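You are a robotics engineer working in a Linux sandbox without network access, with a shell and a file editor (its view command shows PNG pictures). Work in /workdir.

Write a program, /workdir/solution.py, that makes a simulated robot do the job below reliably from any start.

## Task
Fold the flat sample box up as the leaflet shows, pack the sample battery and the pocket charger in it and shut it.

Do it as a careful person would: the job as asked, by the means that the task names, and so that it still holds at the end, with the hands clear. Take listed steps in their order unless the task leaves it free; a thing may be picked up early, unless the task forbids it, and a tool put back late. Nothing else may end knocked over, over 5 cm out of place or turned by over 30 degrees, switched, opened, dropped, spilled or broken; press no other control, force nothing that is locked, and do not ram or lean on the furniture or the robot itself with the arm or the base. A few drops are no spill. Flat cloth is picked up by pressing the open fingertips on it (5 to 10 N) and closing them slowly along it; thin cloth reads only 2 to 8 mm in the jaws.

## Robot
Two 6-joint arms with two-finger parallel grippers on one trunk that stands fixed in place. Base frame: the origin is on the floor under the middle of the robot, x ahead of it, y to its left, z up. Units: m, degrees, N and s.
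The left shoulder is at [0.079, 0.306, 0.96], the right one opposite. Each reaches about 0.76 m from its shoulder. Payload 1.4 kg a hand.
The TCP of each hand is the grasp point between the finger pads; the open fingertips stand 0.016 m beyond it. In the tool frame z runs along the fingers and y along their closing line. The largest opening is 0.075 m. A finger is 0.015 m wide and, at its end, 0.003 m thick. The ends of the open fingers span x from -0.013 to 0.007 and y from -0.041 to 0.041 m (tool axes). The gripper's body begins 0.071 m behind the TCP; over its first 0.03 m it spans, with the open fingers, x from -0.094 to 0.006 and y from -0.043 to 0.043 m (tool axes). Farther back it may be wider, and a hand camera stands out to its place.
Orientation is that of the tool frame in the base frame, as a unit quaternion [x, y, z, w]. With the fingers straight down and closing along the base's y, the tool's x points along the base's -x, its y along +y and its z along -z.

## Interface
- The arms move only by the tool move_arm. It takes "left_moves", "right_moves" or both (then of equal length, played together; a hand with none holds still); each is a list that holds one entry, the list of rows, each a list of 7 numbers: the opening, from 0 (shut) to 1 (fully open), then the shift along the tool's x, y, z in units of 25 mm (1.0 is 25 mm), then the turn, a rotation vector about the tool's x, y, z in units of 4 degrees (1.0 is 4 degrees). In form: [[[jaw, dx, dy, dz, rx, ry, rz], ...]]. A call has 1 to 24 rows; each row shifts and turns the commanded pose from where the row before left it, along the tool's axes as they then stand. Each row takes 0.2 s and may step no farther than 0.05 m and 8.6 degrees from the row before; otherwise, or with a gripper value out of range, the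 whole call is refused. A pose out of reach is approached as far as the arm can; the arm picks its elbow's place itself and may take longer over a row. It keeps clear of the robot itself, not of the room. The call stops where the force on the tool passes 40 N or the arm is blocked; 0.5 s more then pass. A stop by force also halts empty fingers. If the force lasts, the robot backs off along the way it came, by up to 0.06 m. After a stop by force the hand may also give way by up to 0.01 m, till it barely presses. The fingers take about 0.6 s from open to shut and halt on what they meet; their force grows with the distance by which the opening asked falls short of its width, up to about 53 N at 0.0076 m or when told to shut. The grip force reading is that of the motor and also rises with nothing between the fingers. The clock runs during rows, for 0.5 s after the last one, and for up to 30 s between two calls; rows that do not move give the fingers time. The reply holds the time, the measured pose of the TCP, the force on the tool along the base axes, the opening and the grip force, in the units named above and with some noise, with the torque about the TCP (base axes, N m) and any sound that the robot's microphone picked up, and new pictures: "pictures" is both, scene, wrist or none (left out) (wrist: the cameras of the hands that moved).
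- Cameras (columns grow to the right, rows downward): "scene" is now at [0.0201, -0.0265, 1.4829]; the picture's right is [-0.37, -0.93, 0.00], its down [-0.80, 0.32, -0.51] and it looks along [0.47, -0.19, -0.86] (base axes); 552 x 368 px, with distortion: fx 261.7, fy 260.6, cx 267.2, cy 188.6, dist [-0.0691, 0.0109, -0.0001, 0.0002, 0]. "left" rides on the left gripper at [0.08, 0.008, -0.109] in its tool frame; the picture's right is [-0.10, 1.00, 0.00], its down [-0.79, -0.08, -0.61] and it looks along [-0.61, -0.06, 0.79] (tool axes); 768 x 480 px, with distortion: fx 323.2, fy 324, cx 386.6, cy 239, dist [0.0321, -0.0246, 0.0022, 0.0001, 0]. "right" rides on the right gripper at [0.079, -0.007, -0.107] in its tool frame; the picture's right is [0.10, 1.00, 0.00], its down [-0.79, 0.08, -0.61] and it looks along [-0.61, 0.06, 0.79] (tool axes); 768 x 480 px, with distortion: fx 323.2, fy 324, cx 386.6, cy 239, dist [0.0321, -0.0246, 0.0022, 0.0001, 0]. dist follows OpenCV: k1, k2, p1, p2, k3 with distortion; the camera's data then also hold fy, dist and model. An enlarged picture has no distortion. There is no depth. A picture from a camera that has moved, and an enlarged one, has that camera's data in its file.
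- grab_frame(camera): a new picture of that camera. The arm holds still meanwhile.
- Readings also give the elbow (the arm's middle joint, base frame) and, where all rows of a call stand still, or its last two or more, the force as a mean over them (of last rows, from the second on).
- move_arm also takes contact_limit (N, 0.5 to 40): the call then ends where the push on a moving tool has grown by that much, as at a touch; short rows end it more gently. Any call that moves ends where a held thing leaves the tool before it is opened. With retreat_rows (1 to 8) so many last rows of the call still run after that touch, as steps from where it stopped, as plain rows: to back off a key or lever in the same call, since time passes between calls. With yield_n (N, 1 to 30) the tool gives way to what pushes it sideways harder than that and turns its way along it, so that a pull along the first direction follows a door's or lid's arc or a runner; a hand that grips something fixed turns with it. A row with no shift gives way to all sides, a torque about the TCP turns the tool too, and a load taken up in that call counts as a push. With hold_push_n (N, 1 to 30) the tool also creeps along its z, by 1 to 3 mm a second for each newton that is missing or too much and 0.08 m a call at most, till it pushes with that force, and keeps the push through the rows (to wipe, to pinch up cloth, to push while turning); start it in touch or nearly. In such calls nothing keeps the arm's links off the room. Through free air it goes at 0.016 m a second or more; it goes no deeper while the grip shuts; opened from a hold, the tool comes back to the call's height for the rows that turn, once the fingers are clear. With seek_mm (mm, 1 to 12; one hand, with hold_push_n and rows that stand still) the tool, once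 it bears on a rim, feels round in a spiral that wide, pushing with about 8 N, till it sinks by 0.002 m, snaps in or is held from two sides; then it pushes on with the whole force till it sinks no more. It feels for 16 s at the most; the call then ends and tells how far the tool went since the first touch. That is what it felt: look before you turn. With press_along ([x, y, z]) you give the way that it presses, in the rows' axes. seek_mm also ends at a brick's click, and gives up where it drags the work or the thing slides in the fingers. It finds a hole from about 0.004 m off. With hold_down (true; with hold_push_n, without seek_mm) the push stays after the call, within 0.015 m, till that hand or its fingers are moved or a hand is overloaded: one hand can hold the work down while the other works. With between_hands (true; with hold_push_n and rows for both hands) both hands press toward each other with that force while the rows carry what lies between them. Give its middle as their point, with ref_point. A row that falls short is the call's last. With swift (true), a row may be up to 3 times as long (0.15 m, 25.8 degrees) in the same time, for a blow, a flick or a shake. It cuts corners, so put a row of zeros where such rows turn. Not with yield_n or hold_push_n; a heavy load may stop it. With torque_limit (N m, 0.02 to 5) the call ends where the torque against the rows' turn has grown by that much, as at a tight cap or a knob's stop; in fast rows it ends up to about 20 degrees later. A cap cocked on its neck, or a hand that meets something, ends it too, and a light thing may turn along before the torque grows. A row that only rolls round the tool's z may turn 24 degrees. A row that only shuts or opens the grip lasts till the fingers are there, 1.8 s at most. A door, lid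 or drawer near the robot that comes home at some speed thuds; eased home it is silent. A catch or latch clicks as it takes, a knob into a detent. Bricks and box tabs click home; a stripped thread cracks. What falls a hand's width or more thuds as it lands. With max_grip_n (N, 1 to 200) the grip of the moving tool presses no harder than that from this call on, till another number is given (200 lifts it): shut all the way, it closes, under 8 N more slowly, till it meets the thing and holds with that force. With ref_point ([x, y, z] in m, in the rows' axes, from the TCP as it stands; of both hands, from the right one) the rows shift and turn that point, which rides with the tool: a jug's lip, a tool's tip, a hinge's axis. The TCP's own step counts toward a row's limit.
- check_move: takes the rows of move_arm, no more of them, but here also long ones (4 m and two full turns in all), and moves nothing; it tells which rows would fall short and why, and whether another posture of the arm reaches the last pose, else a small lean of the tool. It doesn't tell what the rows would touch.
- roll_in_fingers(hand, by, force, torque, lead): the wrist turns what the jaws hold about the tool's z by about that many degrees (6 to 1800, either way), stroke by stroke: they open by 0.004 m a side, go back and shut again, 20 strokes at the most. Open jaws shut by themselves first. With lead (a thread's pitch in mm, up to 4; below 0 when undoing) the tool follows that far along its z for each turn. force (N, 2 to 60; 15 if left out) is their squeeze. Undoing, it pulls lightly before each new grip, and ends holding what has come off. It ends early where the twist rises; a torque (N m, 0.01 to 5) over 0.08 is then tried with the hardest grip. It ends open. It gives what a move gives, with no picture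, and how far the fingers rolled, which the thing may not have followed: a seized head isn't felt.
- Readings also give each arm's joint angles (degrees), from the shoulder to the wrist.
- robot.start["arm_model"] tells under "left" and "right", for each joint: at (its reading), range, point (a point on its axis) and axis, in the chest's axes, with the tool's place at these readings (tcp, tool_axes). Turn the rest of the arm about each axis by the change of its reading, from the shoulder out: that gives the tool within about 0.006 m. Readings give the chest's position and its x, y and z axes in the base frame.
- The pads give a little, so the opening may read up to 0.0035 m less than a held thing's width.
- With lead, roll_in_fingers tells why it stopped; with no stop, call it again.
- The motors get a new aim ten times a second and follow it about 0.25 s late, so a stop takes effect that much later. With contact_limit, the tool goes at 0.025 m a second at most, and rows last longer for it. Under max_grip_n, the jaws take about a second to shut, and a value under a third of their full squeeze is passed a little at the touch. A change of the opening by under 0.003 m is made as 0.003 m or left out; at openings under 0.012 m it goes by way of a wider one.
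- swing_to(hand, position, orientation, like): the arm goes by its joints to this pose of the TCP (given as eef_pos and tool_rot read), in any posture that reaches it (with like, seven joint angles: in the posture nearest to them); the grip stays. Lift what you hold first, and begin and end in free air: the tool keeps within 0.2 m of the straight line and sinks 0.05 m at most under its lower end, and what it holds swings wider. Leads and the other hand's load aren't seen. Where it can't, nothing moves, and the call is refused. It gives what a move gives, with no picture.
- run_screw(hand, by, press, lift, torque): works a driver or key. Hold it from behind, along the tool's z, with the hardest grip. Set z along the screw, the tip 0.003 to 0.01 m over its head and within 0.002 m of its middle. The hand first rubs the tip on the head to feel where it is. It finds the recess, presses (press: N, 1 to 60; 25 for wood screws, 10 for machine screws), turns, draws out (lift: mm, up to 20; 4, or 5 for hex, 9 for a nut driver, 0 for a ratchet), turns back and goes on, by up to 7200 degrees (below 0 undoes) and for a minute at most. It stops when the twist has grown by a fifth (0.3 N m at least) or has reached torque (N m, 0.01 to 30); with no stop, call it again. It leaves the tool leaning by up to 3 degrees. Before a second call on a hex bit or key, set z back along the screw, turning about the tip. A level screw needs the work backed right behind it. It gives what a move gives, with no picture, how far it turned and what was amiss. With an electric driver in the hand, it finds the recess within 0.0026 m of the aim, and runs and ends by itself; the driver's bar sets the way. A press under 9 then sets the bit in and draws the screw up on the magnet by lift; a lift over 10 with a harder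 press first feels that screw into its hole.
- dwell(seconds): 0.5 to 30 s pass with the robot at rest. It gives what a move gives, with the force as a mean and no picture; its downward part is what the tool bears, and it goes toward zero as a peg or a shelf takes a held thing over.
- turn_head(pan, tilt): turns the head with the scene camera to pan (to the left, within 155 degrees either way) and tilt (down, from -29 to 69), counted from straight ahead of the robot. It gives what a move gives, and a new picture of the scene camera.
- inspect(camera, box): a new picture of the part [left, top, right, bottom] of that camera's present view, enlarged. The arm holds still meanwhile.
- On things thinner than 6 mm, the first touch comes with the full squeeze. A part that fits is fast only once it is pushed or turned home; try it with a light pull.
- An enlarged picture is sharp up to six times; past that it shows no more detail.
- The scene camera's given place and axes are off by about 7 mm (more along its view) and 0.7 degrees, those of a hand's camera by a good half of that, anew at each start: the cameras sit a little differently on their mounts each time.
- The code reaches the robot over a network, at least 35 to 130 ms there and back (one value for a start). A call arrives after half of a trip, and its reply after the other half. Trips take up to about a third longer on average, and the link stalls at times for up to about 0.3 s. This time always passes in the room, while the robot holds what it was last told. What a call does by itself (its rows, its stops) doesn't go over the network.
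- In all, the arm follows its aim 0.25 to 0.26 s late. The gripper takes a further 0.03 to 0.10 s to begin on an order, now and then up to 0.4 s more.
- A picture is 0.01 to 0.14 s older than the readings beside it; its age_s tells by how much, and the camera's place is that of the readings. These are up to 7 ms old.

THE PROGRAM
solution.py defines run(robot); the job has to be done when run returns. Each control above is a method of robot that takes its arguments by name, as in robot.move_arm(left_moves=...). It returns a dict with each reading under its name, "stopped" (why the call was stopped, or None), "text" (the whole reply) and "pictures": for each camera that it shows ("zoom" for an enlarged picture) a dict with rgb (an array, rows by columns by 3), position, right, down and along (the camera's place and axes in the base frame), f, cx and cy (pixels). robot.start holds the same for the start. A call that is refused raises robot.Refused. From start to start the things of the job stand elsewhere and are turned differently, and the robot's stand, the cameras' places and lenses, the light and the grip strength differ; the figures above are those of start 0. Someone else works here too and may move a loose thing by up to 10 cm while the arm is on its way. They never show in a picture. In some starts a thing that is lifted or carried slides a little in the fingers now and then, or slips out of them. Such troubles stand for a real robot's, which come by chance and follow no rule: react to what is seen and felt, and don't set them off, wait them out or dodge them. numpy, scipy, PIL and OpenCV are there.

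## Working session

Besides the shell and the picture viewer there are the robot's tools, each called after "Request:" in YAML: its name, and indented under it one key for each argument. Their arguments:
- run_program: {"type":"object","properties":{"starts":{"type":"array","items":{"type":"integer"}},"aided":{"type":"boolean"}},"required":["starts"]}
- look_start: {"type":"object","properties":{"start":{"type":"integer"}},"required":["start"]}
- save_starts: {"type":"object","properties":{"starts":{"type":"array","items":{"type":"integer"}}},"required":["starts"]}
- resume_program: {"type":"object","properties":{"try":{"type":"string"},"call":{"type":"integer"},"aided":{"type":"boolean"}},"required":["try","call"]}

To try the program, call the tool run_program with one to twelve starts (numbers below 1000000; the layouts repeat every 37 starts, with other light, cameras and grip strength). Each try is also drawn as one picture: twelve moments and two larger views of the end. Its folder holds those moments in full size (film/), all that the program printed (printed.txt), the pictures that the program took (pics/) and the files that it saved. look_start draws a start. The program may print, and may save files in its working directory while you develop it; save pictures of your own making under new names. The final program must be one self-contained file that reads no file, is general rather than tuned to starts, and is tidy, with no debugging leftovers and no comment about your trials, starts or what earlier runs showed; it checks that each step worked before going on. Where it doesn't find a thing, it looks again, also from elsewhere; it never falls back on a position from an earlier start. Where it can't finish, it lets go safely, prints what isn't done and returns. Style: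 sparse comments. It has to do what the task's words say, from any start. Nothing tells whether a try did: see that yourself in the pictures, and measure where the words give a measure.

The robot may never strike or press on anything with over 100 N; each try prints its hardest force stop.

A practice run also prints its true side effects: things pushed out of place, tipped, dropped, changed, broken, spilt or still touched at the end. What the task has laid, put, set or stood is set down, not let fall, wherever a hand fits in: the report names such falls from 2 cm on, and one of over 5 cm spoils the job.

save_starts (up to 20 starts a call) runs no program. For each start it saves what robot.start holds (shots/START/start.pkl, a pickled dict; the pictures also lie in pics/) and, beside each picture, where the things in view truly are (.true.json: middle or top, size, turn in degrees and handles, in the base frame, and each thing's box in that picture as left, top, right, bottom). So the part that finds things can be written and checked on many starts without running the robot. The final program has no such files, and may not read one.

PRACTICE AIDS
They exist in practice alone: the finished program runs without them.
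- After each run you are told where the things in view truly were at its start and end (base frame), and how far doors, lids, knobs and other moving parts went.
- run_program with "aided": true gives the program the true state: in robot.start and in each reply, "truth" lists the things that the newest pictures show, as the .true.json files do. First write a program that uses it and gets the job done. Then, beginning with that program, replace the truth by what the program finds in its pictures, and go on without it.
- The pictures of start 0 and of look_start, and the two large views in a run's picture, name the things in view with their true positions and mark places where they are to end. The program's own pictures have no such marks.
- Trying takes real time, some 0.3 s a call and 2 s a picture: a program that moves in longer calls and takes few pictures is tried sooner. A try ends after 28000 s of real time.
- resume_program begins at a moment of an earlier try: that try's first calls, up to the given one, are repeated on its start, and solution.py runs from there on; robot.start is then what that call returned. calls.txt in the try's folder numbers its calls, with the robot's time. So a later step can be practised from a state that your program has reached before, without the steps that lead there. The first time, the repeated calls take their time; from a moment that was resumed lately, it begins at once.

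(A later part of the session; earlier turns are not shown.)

Request:
run_program:
  starts: [118,127,132,133,134,135,136,138,139,140,148,211]
  aided: true

```text
start 118: the program ran to its end; ended at 1163 s after 505 calls; force stops 0; side effects: none; picture: runs/085_start118/film.png
truly, at the start (base frame, m): flat sample box middle [0.476, -0.158, 0.741], turned 18.0 degrees; sample battery middle [0.533, 0.313, 0.748], turned 27.0 degrees; flat sample box inside top [0.476, -0.157, 0.743], turned 18.0 degrees; pocket charger middle [0.429, -0.445, 0.749], turned -9.0 degrees; flat sample box left front ear middle [0.395, -0.282, 0.741], turned to -0.0 degrees (shut 90.0, open 0.0); flat sample box lid flap middle [0.393, 0.101, 0.741], turned to -0.0 degrees (shut 90.0, open 0.0)
truly, at the end (base frame, m): sample battery middle [0.372, -0.039, 0.751], turned 0.0 degrees; flat sample box wall top middle [0.408, -0.111, 0.8], turned to 85.7 degrees (shut 90.0, open 0.0)
truly, parts that move: flat sample box left front ear turns from 90 (shut) to 0 (open) degrees: -0 at the start, -9 to 150.6 on the way, 89.6 at the end; flat sample box lid flap turns from 90 (shut) to 0 (open) degrees: -0 at the start, -15.3 to 115.1 on the way, 87.7 at the end; flat sample box inner wall turns from 90 (shut) to 0 (open) degrees: -0 at the start, -0 to 93.7 on the way, 93.6 at the end; flat sample box left side turns from 90 (shut) to 0 (open) degrees: -0 at the start, -0 to 138.4 on the way, 89.3 at the end; flat sample box wall top turns from 90 (shut) to 0 (open) degrees: -0 at the start, -0.1 to 96.6 on the way, 85.7 at the end; flat sample box front wall turns from 90 (shut) to 0 (open) degrees: -0 at the start, -0 to 90.9 on the way, 89.5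 at the end; flat sample box lid turns from 90 (shut) to 0 (open) degrees: -0 at the start, -0 to 92.1 on the way, 92.1 at the end; flat sample box left lid wing turns from 90 (shut) to 0 (open) degrees: 0 at the start, 0 to 150.4 on the way, 89 at the end
The box is folded, packed and shut.
END box 0.408 -0.048 0 err(-6,1,0.0) S+~90 S-~90 FE+~90 FE-=90 fr~90 top=86(est 81) in~98 BE+~90 BE-~93 bk~90 lid~91 flap~65 W+~90 W-~89 505 calls

start 127: the program ran to its end; ended at 1234 s after 526 calls; force stops 0; side effects: none; picture: runs/085_start127/film.png
truly, at the start (base frame, m): flat sample box middle [0.505, -0.073, 0.741], turned 156.0 degrees; sample battery middle [0.464, 0.258, 0.748], turned 159.0 degrees; flat sample box inside top [0.504, -0.074, 0.743], turned 156.0 degrees; pocket charger middle [0.4, -0.449, 0.749], turned 22.0 degrees; flat sample box right lid wing middle [0.333, -0.203, 0.741], turned to 0.0 degrees (shut 90.0, open 0.0); flat sample box lid middle [0.428, -0.242, 0.741], turned to -0.0 degrees (shut 90.0, open 0.0); flat sample box lid flap middle [0.393, -0.321, 0.741], turned to -0.0 degrees (shut 90.0, open 0.0); flat sample box right back ear middle [0.361, -0.11, 0.741], turned to 0.0 degrees (shut 90.0, open 0.0); flat sample box back wall middle [0.465, -0.16, 0.741], turned to -0.0 degrees (shut 90.0, open 0.0); flat sample box left lid wing middle [0.521, -0.288, 0.741], turned to 0.0 degrees (shut 90.0, open 0.0); flat sample box right side middle [0.399, -0.025, 0.741], turned to -0.0 degrees (shut 90.0, open 0.0); flat sample box left back ear middle [0.572, -0.205, 0.741], turned to 0.0 degrees (shut 90.0, open 0.0); flat sample box left side middle [0.61, -0.12, 0.741], turned to -0.0 degrees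 (shut 90.0, open 0.0); flat sample box right front ear middle [0.438, 0.059, 0.741], turned to -0.0 degrees (shut 90.0, open 0.0); flat sample box front wall middle [0.544, 0.015, 0.741], turned to -0.0 degrees (shut 90.0, open 0.0); flat sample box wall top middle [0.557, 0.044, 0.741], turned to -0.0 degrees (shut 90.0, open 0.0)
truly, at the end (base frame, m): flat sample box middle [0.41, 0.067, 0.741], turned -179.0 degrees; sample battery middle [0.378, 0.06, 0.751], turned -179.0 degrees; flat sample box wall top middle [0.409, 0.13, 0.8], turned to 84.9 degrees (shut 90.0, open 0.0); flat sample box front wall middle [0.409, 0.134, 0.771], turned to 89.6 degrees (shut 90.0, open 0.0)
truly, parts that move: flat sample box right lid wing turns from 90 (shut) to 0 (open) degrees: 0 at the start, 0 to 151.1 on the way, 89.3 at the end; flat sample box lid turns from 90 (shut) to 0 (open) degrees: -0 at the start, -0 to 92.9 on the way, 92.9 at the end; flat sample box lid flap turns from 90 (shut) to 0 (open) degrees: -0 at the start, -13.3 to 115.8 on the way, 85.9 at the end; flat sample box right back ear turns from 90 (shut) to 0 (open) degrees: 0 at the start, -5.6 to 150.8 on the way, 89.5 at the end; flat sample box back wall turns from 90 (shut) to 0 (open) degrees: -0 at the start, -0.7 to 90.4 on the way, 87.9 at the end; flat sample box left lid wing turns from 90 (shut) to 0 (open) degrees: 0 at the start, 0 to 151.5 on the way, 89.7 at the end; flat sample box right side turns from 90 (shut) to 0 (open) degrees: -0 at the start, -0 to 137.5 on the way, 90.4 at the end; flat sample box left back ear turns from 90 (shut) to 0 (open) degrees: 0 at the start, -2.3 to 147.8 on the way, 89.5 at the end
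The box is folded, packed and shut.
END box 0.410 -0.067 -1 err(-6,13,-0.7) S+~90 S-~90 FE+~90 FE-=90 fr=90 top=85 in~98 BE+~91 BE-~92 bk~87 lid~93 flap~75 W+~91 W-~89 526 calls

start 132: the program ran to its end; ended at 1175 s after 514 calls; force stops 0; side effects: none; picture: runs/085_start132/film.png
truly, at the start (base frame, m): flat sample box middle [0.44, -0.18, 0.741], turned 22.0 degrees; sample battery middle [0.442, 0.374, 0.748], turned 180.0 degrees; flat sample box inside top [0.44, -0.178, 0.743], turned 22.0 degrees; pocket charger middle [0.528, -0.472, 0.749], turned -120.0 degrees; flat sample box left front ear middle [0.367, -0.308, 0.741], turned to -0.0 degrees (shut 90.0, open 0.0); flat sample box inner wall middle [0.499, -0.329, 0.741], turned to -0.0 degrees (shut 90.0, open 0.0); flat sample box wall top middle [0.487, -0.299, 0.741], turned to -0.0 degrees (shut 90.0, open 0.0); flat sample box lid flap middle [0.34, 0.073, 0.741], turned to -0.0 degrees (shut 90.0, open 0.0); flat sample box left side middle [0.333, -0.222, 0.741], turned to -0.0 degrees (shut 90.0, open 0.0); flat sample box front wall middle [0.475, -0.269, 0.741], turned to -0.0 degrees (shut 90.0, open 0.0)
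truly, at the end (base frame, m): flat sample box middle [0.412, -0.05, 0.741], turned -1.0 degrees; sample battery middle [0.375, -0.044, 0.751], turned -1.0 degrees; flat sample box wall top middle [0.411, -0.114, 0.8], turned to 84.0 degrees (shut 90.0, open 0.0); flat sample box front wall middle [0.411, -0.117, 0.771], turned to 89.6 degrees (shut 90.0, open 0.0)
truly, parts that move: flat sample box left front ear turns from 90 (shut) to 0 (open) degrees: -0 at the start, -12.1 to 150.4 on the way, 89.6 at the end; flat sample box inner wall turns from 90 (shut) to 0 (open) degrees: -0 at the start, -0 to 96.6 on the way, 95.8 at the end; flat sample box wall top turns from 90 (shut) to 0 (open) degrees: -0 at the start, -0.1 to 89.5 on the way, 84 at the end; flat sample box lid flap turns from 90 (shut) to 0 (open) degrees: -0 at the start, -15.3 to 114.7 on the way, 87.1 at the end; flat sample box left side turns from 90 (shut) to 0 (open) degrees: -0 at the start, -0 to 140.6 on the way, 89.3 at the end; flat sample box front wall turns from 90 (shut) to 0 (open) degrees: -0 at the start, -0 to 91.2 on the way, 89.6 at the end; flat sample box left back ear turns from 90 (shut) to 0 (open) degrees: 0 at the start, -12.1 to 151 on the way, 89.4 at the end; flat sample box lid turns from 90 (shut) to 0 (open) degrees: -0 at the start, -0 to 92.1 on the way, 92 at the end
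The box is folded, packed and shut.
END box 0.412 -0.050 -1 err(-6,-3,-0.3) S+~90 S-~90 FE+~90 FE-=90 fr=90 top=84 in~98 BE+~84 BE-~84 bk~88 lid~92 flap~75 W+~90 W-~89 514 calls

start 133: the program ran to its end; ended at 1283 s after 528 calls; force stops 0; side effects: none; picture: runs/085_start133/film.png
truly, at the start (base frame, m): flat sample box middle [0.448, -0.084, 0.741], turned 11.0 degrees; sample battery middle [0.532, 0.323, 0.748], turned 139.0 degrees; flat sample box inside top [0.448, -0.082, 0.743], turned 11.0 degrees; pocket charger middle [0.334, -0.377, 0.749], turned 157.0 degrees; flat sample box lid flap middle [0.395, 0.183, 0.741], turned to -0.0 degrees (shut 90.0, open 0.0); flat sample box left front ear middle [0.353, -0.197, 0.741], turned to -0.0 degrees (shut 90.0, open 0.0); flat sample box left lid wing middle [0.31, 0.082, 0.741], turned to 0.0 degrees (shut 90.0, open 0.0); flat sample box lid middle [0.412, 0.099, 0.741], turned to -0.0 degrees (shut 90.0, open 0.0); flat sample box inner wall middle [0.48, -0.24, 0.741], turned to -0.0 degrees (shut 90.0, open 0.0)
truly, at the end (base frame, m): sample battery middle [0.373, -0.046, 0.751], turned 180.0 degrees; flat sample box wall top middle [0.409, -0.118, 0.8], turned to 85.7 degrees (shut 90.0, open 0.0); flat sample box front wall middle [0.408, -0.121, 0.771], turned to 89.6 degrees (shut 90.0, open 0.0)
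truly, parts that move: flat sample box lid flap turns from 90 (shut) to 0 (open) degrees: -0 at the start, -15.5 to 114.9 on the way, 85.5 at the end; flat sample box left front ear turns from 90 (shut) to 0 (open) degrees: -0 at the start, -4.5 to 151.3 on the way, 89.6 at the end; flat sample box left lid wing turns from 90 (shut) to 0 (open) degrees: 0 at the start, 0 to 150.7 on the way, 89.3 at the end; flat sample box lid turns from 90 (shut) to 0 (open) degrees: -0 at the start, -0 to 93.1 on the way, 93.1 at the end; flat sample box inner wall turns from 90 (shut) to 0 (open) degrees: -0 at the start, -0 to 94.9 on the way, 94.7 at the end; flat sample box wall top turns from 90 (shut) to 0 (open) degrees: -0 at the start, -0.1 to 97.1 on the way, 85.7 at the end; flat sample box back wall turns from 90 (shut) to 0 (open) degrees: -0 at the start, -0.7 to 90.4 on the way, 87.9 at the end; flat sample box left back ear turns from 90 (shut) to 0 (open) degrees: 0 at the start, -4.4 to 150.5 on the way, 89.5 at the end
The box is folded, packed and shut.
END box 0.410 -0.054 -1 err(-9,5,0.4) S+~90 S-~90 FE+~90 FE-=90 fr=90 top=86(est 81) in~98 BE+~90 BE-~92 bk~90 lid~91 flap~64 W+~89 W-~89 528 calls

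start 134: the program ran to its end; ended at 1108 s after 488 calls; force stops 0; side effects: none; picture: runs/085_start134/film.png
truly, at the start (base frame, m): flat sample box middle [0.394, 0.098, 0.741], turned -165.0 degrees; sample battery middle [0.506, 0.33, 0.748], turned -130.0 degrees; flat sample box inside top [0.395, 0.097, 0.743], turned -165.0 degrees; pocket charger middle [0.546, -0.236, 0.749], turned -167.0 degrees; flat sample box right lid wing middle [0.342, -0.111, 0.741], turned to 0.0 degrees (shut 90.0, open 0.0); flat sample box right back ear middle [0.306, -0.02, 0.741], turned to 0.0 degrees (shut 90.0, open 0.0); flat sample box lid middle [0.441, -0.082, 0.741], turned to -0.0 degrees (shut 90.0, open 0.0); flat sample box back wall middle [0.418, 0.006, 0.741], turned to -0.0 degrees (shut 90.0, open 0.0); flat sample box lid flap middle [0.463, -0.165, 0.741], turned to -0.0 degrees (shut 90.0, open 0.0); flat sample box right side middle [0.282, 0.069, 0.741], turned to -0.0 degrees (shut 90.0, open 0.0); flat sample box left lid wing middle [0.542, -0.059, 0.741], turned to 0.0 degrees (shut 90.0, open 0.0); flat sample box left back ear middle [0.529, 0.038, 0.741], turned to 0.0 degrees (shut 90.0, open 0.0); flat sample box right front ear middle [0.259, 0.159, 0.741], turned to -0.0 degrees (shut 90.0, open 0.0); flat sample box left side middle [0.506, 0.127, 0.741], turned to -0.0 degrees (shut 90.0, open 0.0); flat sample box front wall middle [0.37, 0.191, 0.741], turned to -0.0 degrees (shut 90.0, open 0.0); flat sample box inner wall middle [0.354, 0.253, 0.741], turned to -0.0 degrees (shut 90.0, open 0.0)
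truly, at the end (base frame, m): flat sample box middle [0.401, 0.052, 0.741], turned 180.0 degrees; sample battery middle [0.367, 0.048, 0.751], turned -180.0 degrees; flat sample box wall top middle [0.401, 0.115, 0.8], turned to 81.7 degrees (shut 90.0, open 0.0)
truly, parts that move: flat sample box right lid wing turns from 90 (shut) to 0 (open) degrees: 0 at the start, 0 to 151.3 on the way, 89.4 at the end; flat sample box right back ear turns from 90 (shut) to 0 (open) degrees: 0 at the start, -4.7 to 150.6 on the way, 89.4 at the end; flat sample box lid turns from 90 (shut) to 0 (open) degrees: -0 at the start, -0 to 91.9 on the way, 91.9 at the end; flat sample box back wall turns from 90 (shut) to 0 (open) degrees: -0 at the start, -0 to 90.4 on the way, 87.8 at the end; flat sample box lid flap turns from 90 (shut) to 0 (open) degrees: -0 at the start, -15.4 to 114.4 on the way, 86.7 at the end; flat sample box right side turns from 90 (shut) to 0 (open) degrees: -0 at the start, -0 to 136.2 on the way, 89.3 at the end; flat sample box left lid wing turns from 90 (shut) to 0 (open) degrees: 0 at the start, 0 to 150.7 on the way, 89.5 at the end; flat sample box left back ear turns from 90 (shut) to 0 (open) degrees: 0 at the start, -1.7 to 149.9 on the way, 89.5 at the end
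The box is folded, packed and shut.
END box 0.401 -0.052 0 err(2,0,0.0) S+~90 S-~90 FE+~90 FE-=90 fr~90 top=82 in~98 BE+~92 BE-~93 bk~88 lid~93 flap~75 W+~91 W-~91 488 calls

start 135: the program ran to its end; ended at 1322 s after 557 calls; force stops 0; side effects: none; picture: runs/085_start135/film.png
truly, at the start (base frame, m): flat sample box middle [0.407, -0.066, 0.741], turned 153.0 degrees; sample battery middle [0.478, 0.338, 0.748], turned 165.0 degrees; flat sample box inside top [0.406, -0.067, 0.743], turned 153.0 degrees; pocket charger middle [0.427, -0.459, 0.749], turned 159.0 degrees; flat sample box right front ear middle [0.347, 0.069, 0.741], turned to -0.0 degrees (shut 90.0, open 0.0); flat sample box right side middle [0.305, -0.013, 0.741], turned to -0.0 degrees (shut 90.0, open 0.0); flat sample box lid middle [0.321, -0.231, 0.741], turned to -0.0 degrees (shut 90.0, open 0.0); flat sample box front wall middle [0.451, 0.019, 0.741], turned to -0.0 degrees (shut 90.0, open 0.0); flat sample box wall top middle [0.466, 0.048, 0.741], turned to -0.0 degrees (shut 90.0, open 0.0); flat sample box back wall middle [0.363, -0.151, 0.741], turned to -0.0 degrees (shut 90.0, open 0.0); flat sample box lid flap middle [0.282, -0.307, 0.741], turned to 0.0 degrees (shut 90.0, open 0.0); flat sample box inner wall middle [0.481, 0.076, 0.741], turned to -0.0 degrees (shut 90.0, open 0.0); flat sample box left lid wing middle [0.412, -0.282, 0.741], turned to 0.0 degrees (shut 90.0, open 0.0); flat sample box right lid wing middle [0.228, -0.186, 0.741], turned to 0.0 degrees (shut 90.0, open 0.0); flat sample box right back ear middle [0.262, -0.095, 0.741], turned to 0.0 degrees (shut 90.0, open 0.0); flat sample box left back ear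 middle [0.467, -0.201, 0.741], turned to 0.0 degrees (shut 90.0, open 0.0)
truly, at the end (base frame, m): flat sample box middle [0.415, 0.054, 0.741], turned -180.0 degrees; sample battery middle [0.381, 0.047, 0.751], turned -179.0 degrees; flat sample box wall top middle [0.415, 0.117, 0.8], turned to 83.4 degrees (shut 90.0, open 0.0); flat sample box front wall middle [0.414, 0.121, 0.771], turned to 89.6 degrees (shut 90.0, open 0.0)
truly, parts that move: flat sample box right front ear turns from 90 (shut) to 0 (open) degrees: -0 at the start, -5.2 to 150.9 on the way, 89.6 at the end; flat sample box right side turns from 90 (shut) to 0 (open) degrees: -0 at the start, -0 to 136.3 on the way, 89.7 at the end; flat sample box lid turns from 90 (shut) to 0 (open) degrees: -0 at the start, -0.1 to 92.9 on the way, 92.9 at the end; flat sample box front wall turns from 90 (shut) to 0 (open) degrees: -0 at the start, -0.1 to 91.2 on the way, 89.6 at the end; flat sample box wall top turns from 90 (shut) to 0 (open) degrees: -0 at the start, -0.1 to 97.4 on the way, 83.4 at the end; flat sample box back wall turns from 90 (shut) to 0 (open) degrees: -0 at the start, -0.5 to 90.4 on the way, 87.9 at the end; flat sample box lid flap turns from 90 (shut) to 0 (open) degrees: 0 at the start, -15.1 to 112.3 on the way, 85.8 at the end; flat sample box inner wall turns from 90 (shut) to 0 (open) degrees: -0 at the start, -0.2 to 97.2 on the way, 97 at the end
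The box is folded, packed and shut.
END box 0.415 -0.054 0 err(-14,1,-0.4) S+~90 S-~90 FE+~90 FE-=90 fr=90 top=83 in~98 BE+~92 BE-~93 bk~88 lid~93 flap~66 W+~89 W-~89 557 calls

start 136: the program ran to its end; ended at 1255 s after 524 calls; force stops 0; side effects: none; picture: runs/085_start136/film.png
truly, at the start (base frame, m): flat sample box middle [0.482, -0.063, 0.741], turned 22.0 degrees; sample battery middle [0.45, 0.291, 0.748], turned 78.0 degrees; flat sample box inside top [0.481, -0.061, 0.743], turned 22.0 degrees; pocket charger middle [0.489, -0.418, 0.749], turned 24.0 degrees; flat sample box left side middle [0.375, -0.107, 0.741], turned to -0.0 degrees (shut 90.0, open 0.0); flat sample box left front ear middle [0.41, -0.192, 0.741], turned to -0.0 degrees (shut 90.0, open 0.0); flat sample box left lid wing middle [0.314, 0.073, 0.741], turned to 0.0 degrees (shut 90.0, open 0.0); flat sample box left back ear middle [0.34, -0.021, 0.741], turned to 0.0 degrees (shut 90.0, open 0.0); flat sample box lid middle [0.411, 0.109, 0.741], turned to -0.0 degrees (shut 90.0, open 0.0); flat sample box lid flap middle [0.379, 0.189, 0.741], turned to -0.0 degrees (shut 90.0, open 0.0); flat sample box front wall middle [0.518, -0.152, 0.741], turned to -0.0 degrees (shut 90.0, open 0.0); flat sample box back wall middle [0.446, 0.026, 0.741], turned to -0.0 degrees (shut 90.0, open 0.0); flat sample box wall top middle [0.531, -0.182, 0.741], turned to -0.0 degrees (shut 90.0, open 0.0); flat sample box inner wall middle [0.543, -0.211, 0.741], turned to -0.0 degrees (shut 90.0, open 0.0); flat sample box right lid wing middle [0.506, 0.152, 0.741], turned to 0.0 degrees (shut 90.0, open 0.0); flat sample box right back ear middle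 [0.554, 0.067, 0.741], turned to 0.0 degrees (shut 90.0, open 0.0)
truly, at the end (base frame, m): flat sample box middle [0.408, -0.05, 0.741], turned -2.0 degrees; sample battery middle [0.372, -0.041, 0.751], turned 178.0 degrees
truly, parts that move: flat sample box left side turns from 90 (shut) to 0 (open) degrees: -0 at the start, -0 to 134.2 on the way, 89.5 at the end; flat sample box left front ear turns from 90 (shut) to 0 (open) degrees: -0 at the start, -1.3 to 150.7 on the way, 89.6 at the end; flat sample box left lid wing turns from 90 (shut) to 0 (open) degrees: 0 at the start, 0 to 150.8 on the way, 89.3 at the end; flat sample box left back ear turns from 90 (shut) to 0 (open) degrees: 0 at the start, -1.3 to 151.2 on the way, 89.4 at the end; flat sample box lid turns from 90 (shut) to 0 (open) degrees: -0 at the start, -0 to 92.2 on the way, 92.2 at the end; flat sample box lid flap turns from 90 (shut) to 0 (open) degrees: -0 at the start, -16.8 to 114.8 on the way, 87.6 at the end; flat sample box front wall turns from 90 (shut) to 0 (open) degrees: -0 at the start, -0 to 92.1 on the way, 89.5 at the end; flat sample box back wall turns from 90 (shut) to 0 (open) degrees: -0 at the start, -0.8 to 90.4 on the way, 87.8 at the end
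The box is folded, packed and shut.
END box 0.408 -0.050 -2 err(3,2,0.5) S+~90 S-~90 FE+~90 FE-=90 fr~90 top~81 in~98 BE+~91 BE-~90 bk~87 lid~92 flap~75 W+~91 W-~89 524 calls

start 138: the program ran to its end; ended at 1183 s after 516 calls; force stops 0; side effects: none; picture: runs/085_start138/film.png
truly, at the start (base frame, m): flat sample box middle [0.488, -0.035, 0.741], turned -179.0 degrees; sample battery middle [0.387, 0.318, 0.748], turned -143.0 degrees; flat sample box inside top [0.488, -0.037, 0.743], turned -179.0 degrees; pocket charger middle [0.696, -0.35, 0.749], turned -138.0 degrees; flat sample box right front ear middle [0.37, 0.056, 0.741], turned to -0.0 degrees (shut 90.0, open 0.0); flat sample box right side middle [0.372, -0.037, 0.741], turned to -0.0 degrees (shut 90.0, open 0.0); flat sample box inner wall middle [0.485, 0.125, 0.741], turned to -0.0 degrees (shut 90.0, open 0.0); flat sample box wall top middle [0.485, 0.093, 0.741], turned to -0.0 degrees (shut 90.0, open 0.0); flat sample box front wall middle [0.486, 0.061, 0.741], turned to -0.0 degrees (shut 90.0, open 0.0); flat sample box right back ear middle [0.374, -0.13, 0.741], turned to 0.0 degrees (shut 90.0, open 0.0); flat sample box lid flap middle [0.493, -0.307, 0.741], turned to -0.0 degrees (shut 90.0, open 0.0); flat sample box left front ear middle [0.601, 0.06, 0.741], turned to -0.0 degrees (shut 90.0, open 0.0); flat sample box back wall middle [0.489, -0.131, 0.741], turned to -0.0 degrees (shut 90.0, open 0.0); flat sample box right lid wing middle [0.388, -0.226, 0.741], turned to 0.0 degrees (shut 90.0, open 0.0); flat sample box left side middle [0.603, -0.033, 0.741], turned to -0.0 degrees (shut 90.0, open 0.0); flat sample box lid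 middle [0.491, -0.221, 0.741], turned to -0.0 degrees (shut 90.0, open 0.0)
truly, at the end (base frame, m): flat sample box middle [0.405, 0.047, 0.741], turned 180.0 degrees; sample battery middle [0.373, 0.044, 0.751], turned 179.0 degrees; flat sample box wall top middle [0.406, 0.111, 0.8], turned to 80.9 degrees (shut 90.0, open 0.0)
truly, parts that move: flat sample box right front ear turns from 90 (shut) to 0 (open) degrees: -0 at the start, -7.4 to 151.2 on the way, 89.6 at the end; flat sample box right side turns from 90 (shut) to 0 (open) degrees: -0 at the start, -0 to 138.1 on the way, 90.9 at the end; flat sample box inner wall turns from 90 (shut) to 0 (open) degrees: -0 at the start, -0 to 99 on the way, 98.5 at the end; flat sample box wall top turns from 90 (shut) to 0 (open) degrees: -0 at the start, -0.1 to 88.6 on the way, 80.9 at the end; flat sample box front wall turns from 90 (shut) to 0 (open) degrees: -0 at the start, -0 to 91 on the way, 89.6 at the end; flat sample box right back ear turns from 90 (shut) to 0 (open) degrees: 0 at the start, -7.4 to 150.9 on the way, 89.5 at the end; flat sample box lid flap turns from 90 (shut) to 0 (open) degrees: -0 at the start, -15.3 to 113.2 on the way, 87.9 at the end; flat sample box left front ear turns from 90 (shut) to 0 (open) degrees: -0 at the start, -1.9 to 147.9 on the way, 89.6 at the end
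The box is folded, packed and shut.
END box 0.405 -0.047 0 err(4,0,0.0) S+~90 S-~90 FE+~90 FE-=90 fr~90 top=81 in~98 BE+~92 BE-~84 bk~87 lid~93 flap~75 W+~89 W-~89 516 calls

start 139: the program ran to its end; ended at 1178 s after 514 calls; force stops 0; side effects: none; picture: runs/085_start139/film.png
truly, at the start (base frame, m): flat sample box middle [0.401, -0.119, 0.741], turned -12.0 degrees; sample battery middle [0.45, 0.275, 0.748], turned -30.0 degrees; flat sample box inside top [0.401, -0.117, 0.743], turned -12.0 degrees; pocket charger middle [0.558, -0.398, 0.749], turned 51.0 degrees; flat sample box left front ear middle [0.269, -0.185, 0.741], turned to -0.0 degrees (shut 90.0, open 0.0); flat sample box left side middle [0.288, -0.094, 0.741], turned to -0.0 degrees (shut 90.0, open 0.0); flat sample box front wall middle [0.381, -0.212, 0.741], turned to -0.0 degrees (shut 90.0, open 0.0); flat sample box wall top middle [0.374, -0.244, 0.741], turned to -0.0 degrees (shut 90.0, open 0.0); flat sample box inner wall middle [0.367, -0.275, 0.741], turned to -0.0 degrees (shut 90.0, open 0.0); flat sample box left back ear middle [0.308, -0.004, 0.741], turned to 0.0 degrees (shut 90.0, open 0.0); flat sample box back wall middle [0.421, -0.025, 0.741], turned to -0.0 degrees (shut 90.0, open 0.0); flat sample box right front ear middle [0.494, -0.233, 0.741], turned to -0.0 degrees (shut 90.0, open 0.0); flat sample box right side middle [0.514, -0.143, 0.741], turned to -0.0 degrees (shut 90.0, open 0.0); flat sample box left lid wing middle [0.34, 0.088, 0.741], turned to 0.0 degrees (shut 90.0, open 0.0); flat sample box lid flap middle [0.458, 0.147, 0.741], turned to -0.0 degrees (shut 90.0, open 0.0); flat sample box right back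 ear middle [0.533, -0.052, 0.741], turned to 0.0 degrees (shut 90.0, open 0.0)
truly, at the end (base frame, m): flat sample box middle [0.388, -0.052, 0.741], turned -1.0 degrees; sample battery middle [0.351, -0.051, 0.751], turned 178.0 degrees; flat sample box wall top middle [0.388, -0.116, 0.8], turned to 82.1 degrees (shut 90.0, open 0.0)
truly, parts that move: flat sample box left front ear turns from 90 (shut) to 0 (open) degrees: -0 at the start, -3.6 to 150.2 on the way, 89.6 at the end; flat sample box left side turns from 90 (shut) to 0 (open) degrees: -0 at the start, -0 to 135.9 on the way, 89.3 at the end; flat sample box front wall turns from 90 (shut) to 0 (open) degrees: -0 at the start, -0 to 90.9 on the way, 89.6 at the end; flat sample box wall top turns from 90 (shut) to 0 (open) degrees: -0 at the start, -0.1 to 92.3 on the way, 82.1 at the end; flat sample box inner wall turns from 90 (shut) to 0 (open) degrees: -0 at the start, -0 to 97.2 on the way, 97.1 at the end; flat sample box left back ear turns from 90 (shut) to 0 (open) degrees: 0 at the start, -3.6 to 151.1 on the way, 89.4 at the end; flat sample box back wall turns from 90 (shut) to 0 (open) degrees: -0 at the start, -0.5 to 90.4 on the way, 87.8 at the end; flat sample box right front ear turns from 90 (shut) to 0 (open) degrees: -0 at the start, -2.6 to 151.4 on the way, 89.6 at the end
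The box is folded, packed and shut.
END box 0.388 -0.052 -1 err(14,6,1.0) S+~90 S-~90 FE+~90 FE-=90 fr~90 top=82 in~98 BE+~92 BE-~92 bk~91 lid~90 flap~65 W+~92 W-~89 514 calls

start 140: the program ran to its end; ended at 1172 s after 502 calls; force stops 0; side effects: none; picture: runs/085_start140/film.png
truly, at the start (base frame, m): flat sample box middle [0.41, -0.002, 0.741], turned -43.0 degrees; sample battery middle [0.302, 0.177, 0.748], turned 85.0 degrees; flat sample box inside top [0.411, 0.0, 0.743], turned -43.0 degrees; pocket charger middle [0.336, -0.287, 0.749], turned -74.0 degrees; flat sample box left side middle [0.325, 0.077, 0.741], turned to -0.0 degrees (shut 90.0, open 0.0); flat sample box left back ear middle [0.389, 0.145, 0.741], turned to 0.0 degrees (shut 90.0, open 0.0); flat sample box inner wall middle [0.301, -0.119, 0.741], turned to -0.0 degrees (shut 90.0, open 0.0); flat sample box right front ear middle [0.431, -0.148, 0.741], turned to -0.0 degrees (shut 90.0, open 0.0); flat sample box wall top middle [0.322, -0.095, 0.741], turned to -0.0 degrees (shut 90.0, open 0.0); flat sample box front wall middle [0.344, -0.072, 0.741], turned to -0.0 degrees (shut 90.0, open 0.0); flat sample box left front ear middle [0.262, 0.01, 0.741], turned to -0.0 degrees (shut 90.0, open 0.0); flat sample box back wall middle [0.475, 0.068, 0.741], turned to -0.0 degrees (shut 90.0, open 0.0); flat sample box right side middle [0.494, -0.081, 0.741], turned to -0.0 degrees (shut 90.0, open 0.0); flat sample box left lid wing middle [0.463, 0.207, 0.741], turned to 0.0 degrees (shut 90.0, open 0.0); flat sample box lid middle [0.537, 0.135, 0.741], turned to -0.0 degrees (shut 90.0, open 0.0); flat sample box right back ear middle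 [0.557, -0.013, 0.741], turned to 0.0 degrees (shut 90.0, open 0.0)
truly, at the end (base frame, m): flat sample box middle [0.421, -0.044, 0.741], turned 1.0 degrees; sample battery middle [0.383, -0.044, 0.751], turned 1.0 degrees
truly, parts that move: flat sample box left side turns from 90 (shut) to 0 (open) degrees: -0 at the start, -0 to 136 on the way, 90.2 at the end; flat sample box left back ear turns from 90 (shut) to 0 (open) degrees: 0 at the start, -3.8 to 151 on the way, 89.5 at the end; flat sample box inner wall turns from 90 (shut) to 0 (open) degrees: -0 at the start, -0 to 95.5 on the way, 95.3 at the end; flat sample box right front ear turns from 90 (shut) to 0 (open) degrees: -0 at the start, -3.2 to 149.4 on the way, 89.6 at the end; flat sample box wall top turns from 90 (shut) to 0 (open) degrees: -0 at the start, -0.1 to 97 on the way, 84.2 at the end; flat sample box front wall turns from 90 (shut) to 0 (open) degrees: -0 at the start, -0 to 91 on the way, 89.6 at the end; flat sample box left front ear turns from 90 (shut) to 0 (open) degrees: -0 at the start, -3.8 to 151.2 on the way, 89.6 at the end; flat sample box back wall turns from 90 (shut) to 0 (open) degrees: -0 at the start, -0.3 to 90.4 on the way, 87.8 at the end
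The box is folded, packed and shut.
END box 0.421 -0.044 1 err(4,7,0.5) S+~90 S-~90 FE+~90 FE-~90 fr~90 top~81 in~98 BE+~88 BE-~93 bk~90 lid~90 flap~66 W+~89 W-~89 502 calls

start 148: the program ran to its end; ended at 1119 s after 476 calls; force stops 0; side effects: none; picture: runs/085_start148/film.png
truly, at the start (base frame, m): flat sample box middle [0.532, -0.199, 0.741], turned 30.0 degrees; sample battery middle [0.548, 0.247, 0.748], turned -120.0 degrees; flat sample box inside top [0.531, -0.197, 0.743], turned 30.0 degrees; pocket charger middle [0.454, -0.44, 0.749], turned -175.0 degrees; flat sample box left front ear middle [0.478, -0.336, 0.741], turned to -0.0 degrees (shut 90.0, open 0.0); flat sample box left side middle [0.431, -0.256, 0.741], turned to -0.0 degrees (shut 90.0, open 0.0); flat sample box lid flap middle [0.397, 0.038, 0.741], turned to -0.0 degrees (shut 90.0, open 0.0)
truly, at the end (base frame, m): flat sample box middle [0.406, -0.051, 0.741], turned -11.0 degrees; sample battery middle [0.369, -0.037, 0.751], turned -11.0 degrees; flat sample box wall top middle [0.394, -0.113, 0.8], turned to 84.5 degrees (shut 90.0, open 0.0)
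truly, parts that move: flat sample box left front ear turns from 90 (shut) to 0 (open) degrees: -0 at the start, -12.3 to 150.7 on the way, 89.6 at the end; flat sample box left side turns from 90 (shut) to 0 (open) degrees: -0 at the start, -0.1 to 140.4 on the way, 90.4 at the end; flat sample box lid flap turns from 90 (shut) to 0 (open) degrees: -0 at the start, -14.7 to 112.5 on the way, 86.9 at the end; flat sample box left back ear turns from 90 (shut) to 0 (open) degrees: 0 at the start, -12.3 to 150.8 on the way, 89.5 at the end; flat sample box wall top turns from 90 (shut) to 0 (open) degrees: -0 at the start, -0.1 to 96.9 on the way, 84.5 at the end; flat sample box front wall turns from 90 (shut) to 0 (open) degrees: -0 at the start, -0 to 91.1 on the way, 89.6 at the end; flat sample box inner wall turns from 90 (shut) to 0 (open) degrees: -0 at the start, -0 to 95.7 on the way, 95.6 at the end; flat sample box lid turns from 90 (shut) to 0 (open) degrees: -0 at the start, -0 to 92 on the way, 92 at the end
The box is folded, packed and shut.
END box 0.406 -0.051 -11 err(2,3,0.1) S+~90 S-~90 FE+~90 FE-~90 fr~90 top=84 in~98 BE+~93 BE-~88 bk~88 lid~93 flap~89 W+~91 W-~89 476 calls

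start 211: the program ran to its end; ended at 1215 s after 501 calls; force stops 0; side effects: none; picture: runs/085_start211/film.png
truly, at the start (base frame, m): flat sample box middle [0.505, 0.079, 0.741], turned -146.0 degrees; sample battery middle [0.659, 0.36, 0.748], turned 6.0 degrees; flat sample box inside top [0.506, 0.078, 0.743], turned -146.0 degrees; pocket charger middle [0.507, -0.4, 0.749], turned 154.0 degrees; flat sample box inner wall middle [0.416, 0.213, 0.741], turned to -0.0 degrees (shut 90.0, open 0.0); flat sample box wall top middle [0.434, 0.186, 0.741], turned to -0.0 degrees (shut 90.0, open 0.0); flat sample box right front ear middle [0.357, 0.093, 0.741], turned to -0.0 degrees (shut 90.0, open 0.0); flat sample box front wall middle [0.452, 0.159, 0.741], turned to -0.0 degrees (shut 90.0, open 0.0); flat sample box right side middle [0.408, 0.015, 0.741], turned to -0.0 degrees (shut 90.0, open 0.0); flat sample box left front ear middle [0.55, 0.22, 0.741], turned to -0.0 degrees (shut 90.0, open 0.0); flat sample box left side middle [0.601, 0.143, 0.741], turned to -0.0 degrees (shut 90.0, open 0.0); flat sample box right back ear middle [0.46, -0.062, 0.741], turned to 0.0 degrees (shut 90.0, open 0.0); flat sample box back wall middle [0.558, 0.0, 0.741], turned to -0.0 degrees (shut 90.0, open 0.0); flat sample box left back ear middle [0.652, 0.066, 0.741], turned to 0.0 degrees (shut 90.0, open 0.0); flat sample box right lid wing middle [0.524, -0.136, 0.741], turned to 0.0 degrees (shut 90.0, open 0.0); flat sample box lid middle [0.608, -0.076, 0.741], turned to -0.0 degrees (shut 90.0, open 0.0)
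truly, at the end (base frame, m): flat sample box middle [0.416, 0.051, 0.741], turned 174.0 degrees; sample battery middle [0.378, 0.054, 0.751], turned -5.0 degrees; flat sample box wall top middle [0.423, 0.114, 0.8], turned to 81.9 degrees (shut 90.0, open 0.0)
truly, parts that move: flat sample box inner wall turns from 90 (shut) to 0 (open) degrees: -0 at the start, -0 to 97.6 on the way, 97.3 at the end; flat sample box wall top turns from 90 (shut) to 0 (open) degrees: -0 at the start, -0 to 95 on the way, 81.9 at the end; flat sample box right front ear turns from 90 (shut) to 0 (open) degrees: -0 at the start, -6.6 to 151.1 on the way, 89.6 at the end; flat sample box front wall turns from 90 (shut) to 0 (open) degrees: -0 at the start, -0 to 91.3 on the way, 89.6 at the end; flat sample box right side turns from 90 (shut) to 0 (open) degrees: -0 at the start, -0 to 137.6 on the way, 90.4 at the end; flat sample box left front ear turns from 90 (shut) to 0 (open) degrees: -0 at the start, -2.5 to 149.2 on the way, 89.6 at the end; flat sample box left side turns from 90 (shut) to 0 (open) degrees: -0 at the start, -0 to 135.7 on the way, 89.3 at the end; flat sample box right back ear turns from 90 (shut) to 0 (open) degrees: 0 at the start, -6.5 to 151.1 on the way, 89.5 at the end
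The box is folded, packed and shut.
END box 0.416 -0.051 6 err(4,-4,-0.4) S+~90 S-~90 FE+~90 FE-=90 fr~90 top=82 in~98 BE+~91 BE-~93 bk~88 lid~92 flap~75 W+~88 W-~90 501 calls
```

```bash
cd /workdir; dev/sm 085 | cut -c1-210
```

```text
## 085_start118
   last: [505 1163s] see box 0.408 -0.048 0 err(-6,1,0.0) TRAY BE+~90 BE-~93 bk~90 lid~91 flap~65 W+~90 W-~89 3s | moves 11
## 085_start127
   [519 1211s] see box 0.410 -0.067 -1 err(-5,17,-0.5) TRAY BE+~91 BE-~92 bk~90 lid~82 flap=93(est 74) W+~91 W-~89 3s
   last: [526 1234s] see box 0.410 -0.067 -1 err(-6,13,-0.7) TRAY BE+~91 BE-~92 bk~87 lid~93 flap~75 W+~91 W-~89 3s | moves 13
## 085_start132
   [458 1040s] ===== packing the charger  AGAIN (prev 446) after box 0.415 -0.044 -47 err(-7,-3,0.2) TRAY BE+~84 BE-~84 bk~10 lid~29 flap~57 W+~90 W-~89 1s
   [507 1152s] see box 0.412 -0.050 -1 err(-6,-3,0.1) TRAY BE+~84 BE-~84 bk~87 lid~89 flap=91(est 75) W+~90 W-~89 3s
   last: [514 1175s] see box 0.412 -0.050 -1 err(-6,-3,-0.3) TRAY BE+~84 BE-~84 bk~88 lid~92 flap~75 W+~90 W-~89 3s | moves 11
## 085_start133
   last: [528 1282s] see box 0.410 -0.054 -1 err(-9,5,0.4) TRAY BE+~90 BE-~92 bk~90 lid~91 flap~64 W+~89 W-~89 3s | moves 14
## 085_start134
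   last: [488 1108s] see box 0.401 -0.052 0 err(2,0,0.0) TRAY BE+~92 BE-~93 bk~88 lid~93 flap~75 W+~91 W-~91 3s | moves 7
## 085_start135
   last: [557 1322s] see box 0.415 -0.054 0 err(-14,1,-0.4) TRAY BE+~92 BE-~93 bk~88 lid~93 flap~66 W+~89 W-~89 3s | moves 14
## 085_start136
   last: [524 1255s] see box 0.408 -0.050 -2 err(3,2,0.5) TRAY BE+~91 BE-~90 bk~87 lid~92 flap~75 W+~91 W-~89 3s | moves 14
## 085_start138
   [449 1024s] ===== packing the charger  AGAIN (prev 435) after box 0.433 -0.100 2 err(4,-1,0.2) TRAY BE+~92 BE-~84 bk~22 lid~16 flap=62 W+~89 W-~89 1s
   last: [516 1183s] see box 0.405 -0.047 0 err(4,0,0.0) TRAY BE+~92 BE-~84 bk~87 lid~93 flap~75 W+~89 W-~89 3s | moves 10
## 085_start139
   [33 21s] find charger [  0.557  -0.394 144.5  ] err(-1,4,4) z0.749 tilt0
   [457 1044s] ===== packing the charger  AGAIN (prev 443) after box 0.457 -0.020 -13 err(13,5,0.7) TRAY BE+~92 BE-~92 bk~24 lid~20 flap=62 W+~92 W-=90 1s
   last: [514 1178s] see box 0.388 -0.052 -1 err(14,6,1.0) TRAY BE+~92 BE-~92 bk~91 lid~90 flap~65 W+~92 W-~89 2s | moves 8
## 085_start140
   last: [502 1172s] see box 0.421 -0.044 1 err(4,7,0.5) TRAY BE+~88 BE-~93 bk~90 lid~90 flap~66 W+~89 W-~89 2s | moves 8
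## 085_start148
   last: [476 1119s] see box 0.406 -0.051 -11 err(2,3,0.1) TRAY BE+~93 BE-~88 bk~88 lid~93 flap~89 W+~91 W-~89 3s | moves 10
## 085_start211
   [417 1018s] ===== packing the battery  AGAIN (prev 400) after box 0.453 -0.040 8 err(3,-4,0.2) TRAY BE+~91 BE-~93 bk~20 lid=20 flap=62 W+~88 W-=90 1s
   last: [501 1215s] see box 0.416 -0.051 6 err(4,-4,-0.4) TRAY BE+~91 BE-~93 bk~88 lid~92 flap~75 W+~88 W-~90 3s | moves 10
```

```bash
cd /workdir; for d in $(ls runs | awk -F_ '$1>=52 && $1<=78' | sort -u -t_ -k1,1); do echo "## $d: $(sed -n '/^    log(.END/,$p' runs/$d/solution.py | tail -n +2 | tr '\n' ';' | cut -c1-330)"; done; grep -l "HITCH" runs/0[67]*/log.txt | tr '\n' ' '; grep -h HITCH runs/06[5-9]*/log.txt runs/07[0-5]*/log.txt | sed -E 's/^\[[0-9]+ [0-9]+s\] //; s/:[0-9]+//g' | cut -c1-150 | sort | uniq -c
```

```text
## 052_start18: ;RESUME=(50,268); Dev.trace=('roll_front',); Dev.shots=2; Dev.cams=('right',); Dev.stop=lambda step: Dev.n>280;
## 053_start18: ;RESUME=(50,268); Dev.trace=('roll_front',); Dev.shots=2; Dev.cams=('right',); Dev.stop=lambda step: Dev.n>280;
## 054_start18: ;RESUME=(50,268); Dev.trace=('roll_front',); Dev.shots=2; Dev.cams=('right',); Dev.stop=lambda step: Dev.n>280;
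## 055_start18: ;;
## 056_start2: ;RESUME=('055_start2',414); Dev.trace=('shut',); Dev.shots=1; Dev.stop=lambda step: Dev.n>420;
## 057_start2: ;RESUME=('055_start2',414); Dev.trace=('tuck_flap','press_lid'); Dev.shots=1; Dev.stop=lambda step: Dev.n>520;
## 058_start11: ;;
## 059_start0: ;;
## 060_start0: ;;
## 061_start17: ;RESUME=('060_start17',437); Dev.trace=('draw',); Dev.shots=1; Dev.cams=('right',); Dev.stop=lambda step: Dev.n>440;
## 062_start17: ;def run(robot):;    cell = revive(robot, '060_start17', 437); item = cell.items[1]; arm = cell.right;    for tilt, roll, press in ((47, 0, 6), (47, 0, 12), (41, 0, 6), (47, 90, 6), (36, 90, 6), (36, -90, 6), (30, 0, 6)):;        cell.find(item); before = item.place.copy();        globals()['reaching'] = lambda a, p: [tool(-3, t
## 063_start9: ;RESUME=('060_start9',237); Dev.trace=('roll_front',); Dev.shots=2; Dev.stop=lambda step: Dev.n>245;
## 064_start9: ;RESUME=('060_start9',237); Dev.trace=('roll_front',); Dev.shots=2; Dev.stop=lambda step: Dev.n>245;
## 065_start9: ;RESUME=('060_start9',237); Dev.trace=('roll_front',); Dev.shots=2; Dev.stop=lambda step: Dev.n>245;
## 066_start1: ;;
## 067_start12: ;;
## 068_start38: ;;
## 069_start48: ;def run(robot):;    cell = revive(robot,'068_start48',500); arm=cell.right; item=cell.items[1]; cell.face(-25);    print(item.place, Dev.truth.get('pocket charger'));    for x,y,z,tilt in ((.58,-.487,.86,12),(.58,-.487,.86,12),(.58,-.487,.86,30),(.58,-.487,.83,30),(.54,-.47,.86,30),(.5,-.46,.86,12),(.54,-.47,.86,12),(.56,-.48,.
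## 070_start41: ;def run(robot):;    cell = revive(robot,'068_start41',315); cell.face(0); Dev.trace=('lift',); Dev.shots=1; Dev.cams=('left',);    lift_lid(cell); cell.park(); cell.see(BACK[:2]);
## 071_start41: ;MODE='landing';@patch(Rig,'go');def _(old,s,ways,**k):;    import sys;    if sys._getframe(2).f_code.co_name=='lift':;        n=max(map(len,ways.values())); phase='rolling' if k else 'landing';        parts=[(i,i+1) for i in range(n)] if phase in MODE else [(0,n)] if phase=='landing' else [(0,3),(3,n)];        for i,j in parts:
## 072_start41: ;MODE='rolling';@patch(Rig,'go');def _(old,s,ways,**k):;    import sys;    if sys._getframe(2).f_code.co_name=='lift':;        n=max(map(len,ways.values())); phase='rolling' if k else 'landing';        parts=[(i,i+1) for i in range(n)] if phase in MODE else [(0,n)] if phase=='landing' else [(0,3),(3,n)];        for i,j in parts:
## 073_start38: ;;
## 074_start20: 
## 075_start20: ;;
## 076_start26: 
## 077_start26: 
## 078_start26: 
runs/060_start0/log.txt runs/060_start17/log.txt runs/062_start17/log.txt runs/064_start9/log.txt runs/067_start14/log.txt runs/067_start4/log.txt runs/068_start4/log.txt runs/068_start41/log.txt runs/068_start48/log.txt runs/068_start53/log.txt runs/069_start48/log.txt runs/073_start41/log.txt       1 HITCH ('a pose is out of reach',) legs < rows < go < let_go < attempt
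      1 HITCH ('a pose is out of reach',) travel < carry_in < pack < act
      1 HITCH ('stopped in row 1 (left hand): the held thing left the tool; the commanded pose is now the measured one',) go < travel < carry_in
      1 HITCH ('stopped in row 1 (right hand): the force on the tool passed its limit at 40 N (the readings are from after the stop); the commanded pose is no
      1 HITCH ('stopped in row 2 (left hand): the arm was blocked; the commanded pose is now the measured one',) go < travel < slide_item
      1 HITCH ('stopped in row 2 (right hand): the force on the tool passed its limit at 40 N (the readings are from after the stop); the commanded pose is no
      1 HITCH ('stopped in row 3 (left hand): the arm was blocked; the commanded pose is now the measured one',) go < let_go < attempt
      2 HITCH ('stopped in row 3 (right hand): the force on the tool passed its limit at 40 N (the readings are from after the stop); the commanded pose is no
      3 HITCH ('stopped in row 4 (right hand): the force on the tool passed its limit at 40 N (the readings are from after the stop); the commanded pose is no
      1 HITCH ('stopped in row 6 (left hand): the held thing left the tool; the commanded pose is now the measured one',) go < carry_in < pack
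      2 HITCH ('the battery has moved',) carry_in < pack < act < attempt
      5 HITCH ('the box has moved',) approach < crease < fold_ear < act < attempt
     13 HITCH ('the charger has moved',) slide_item < pack < act < attempt
```

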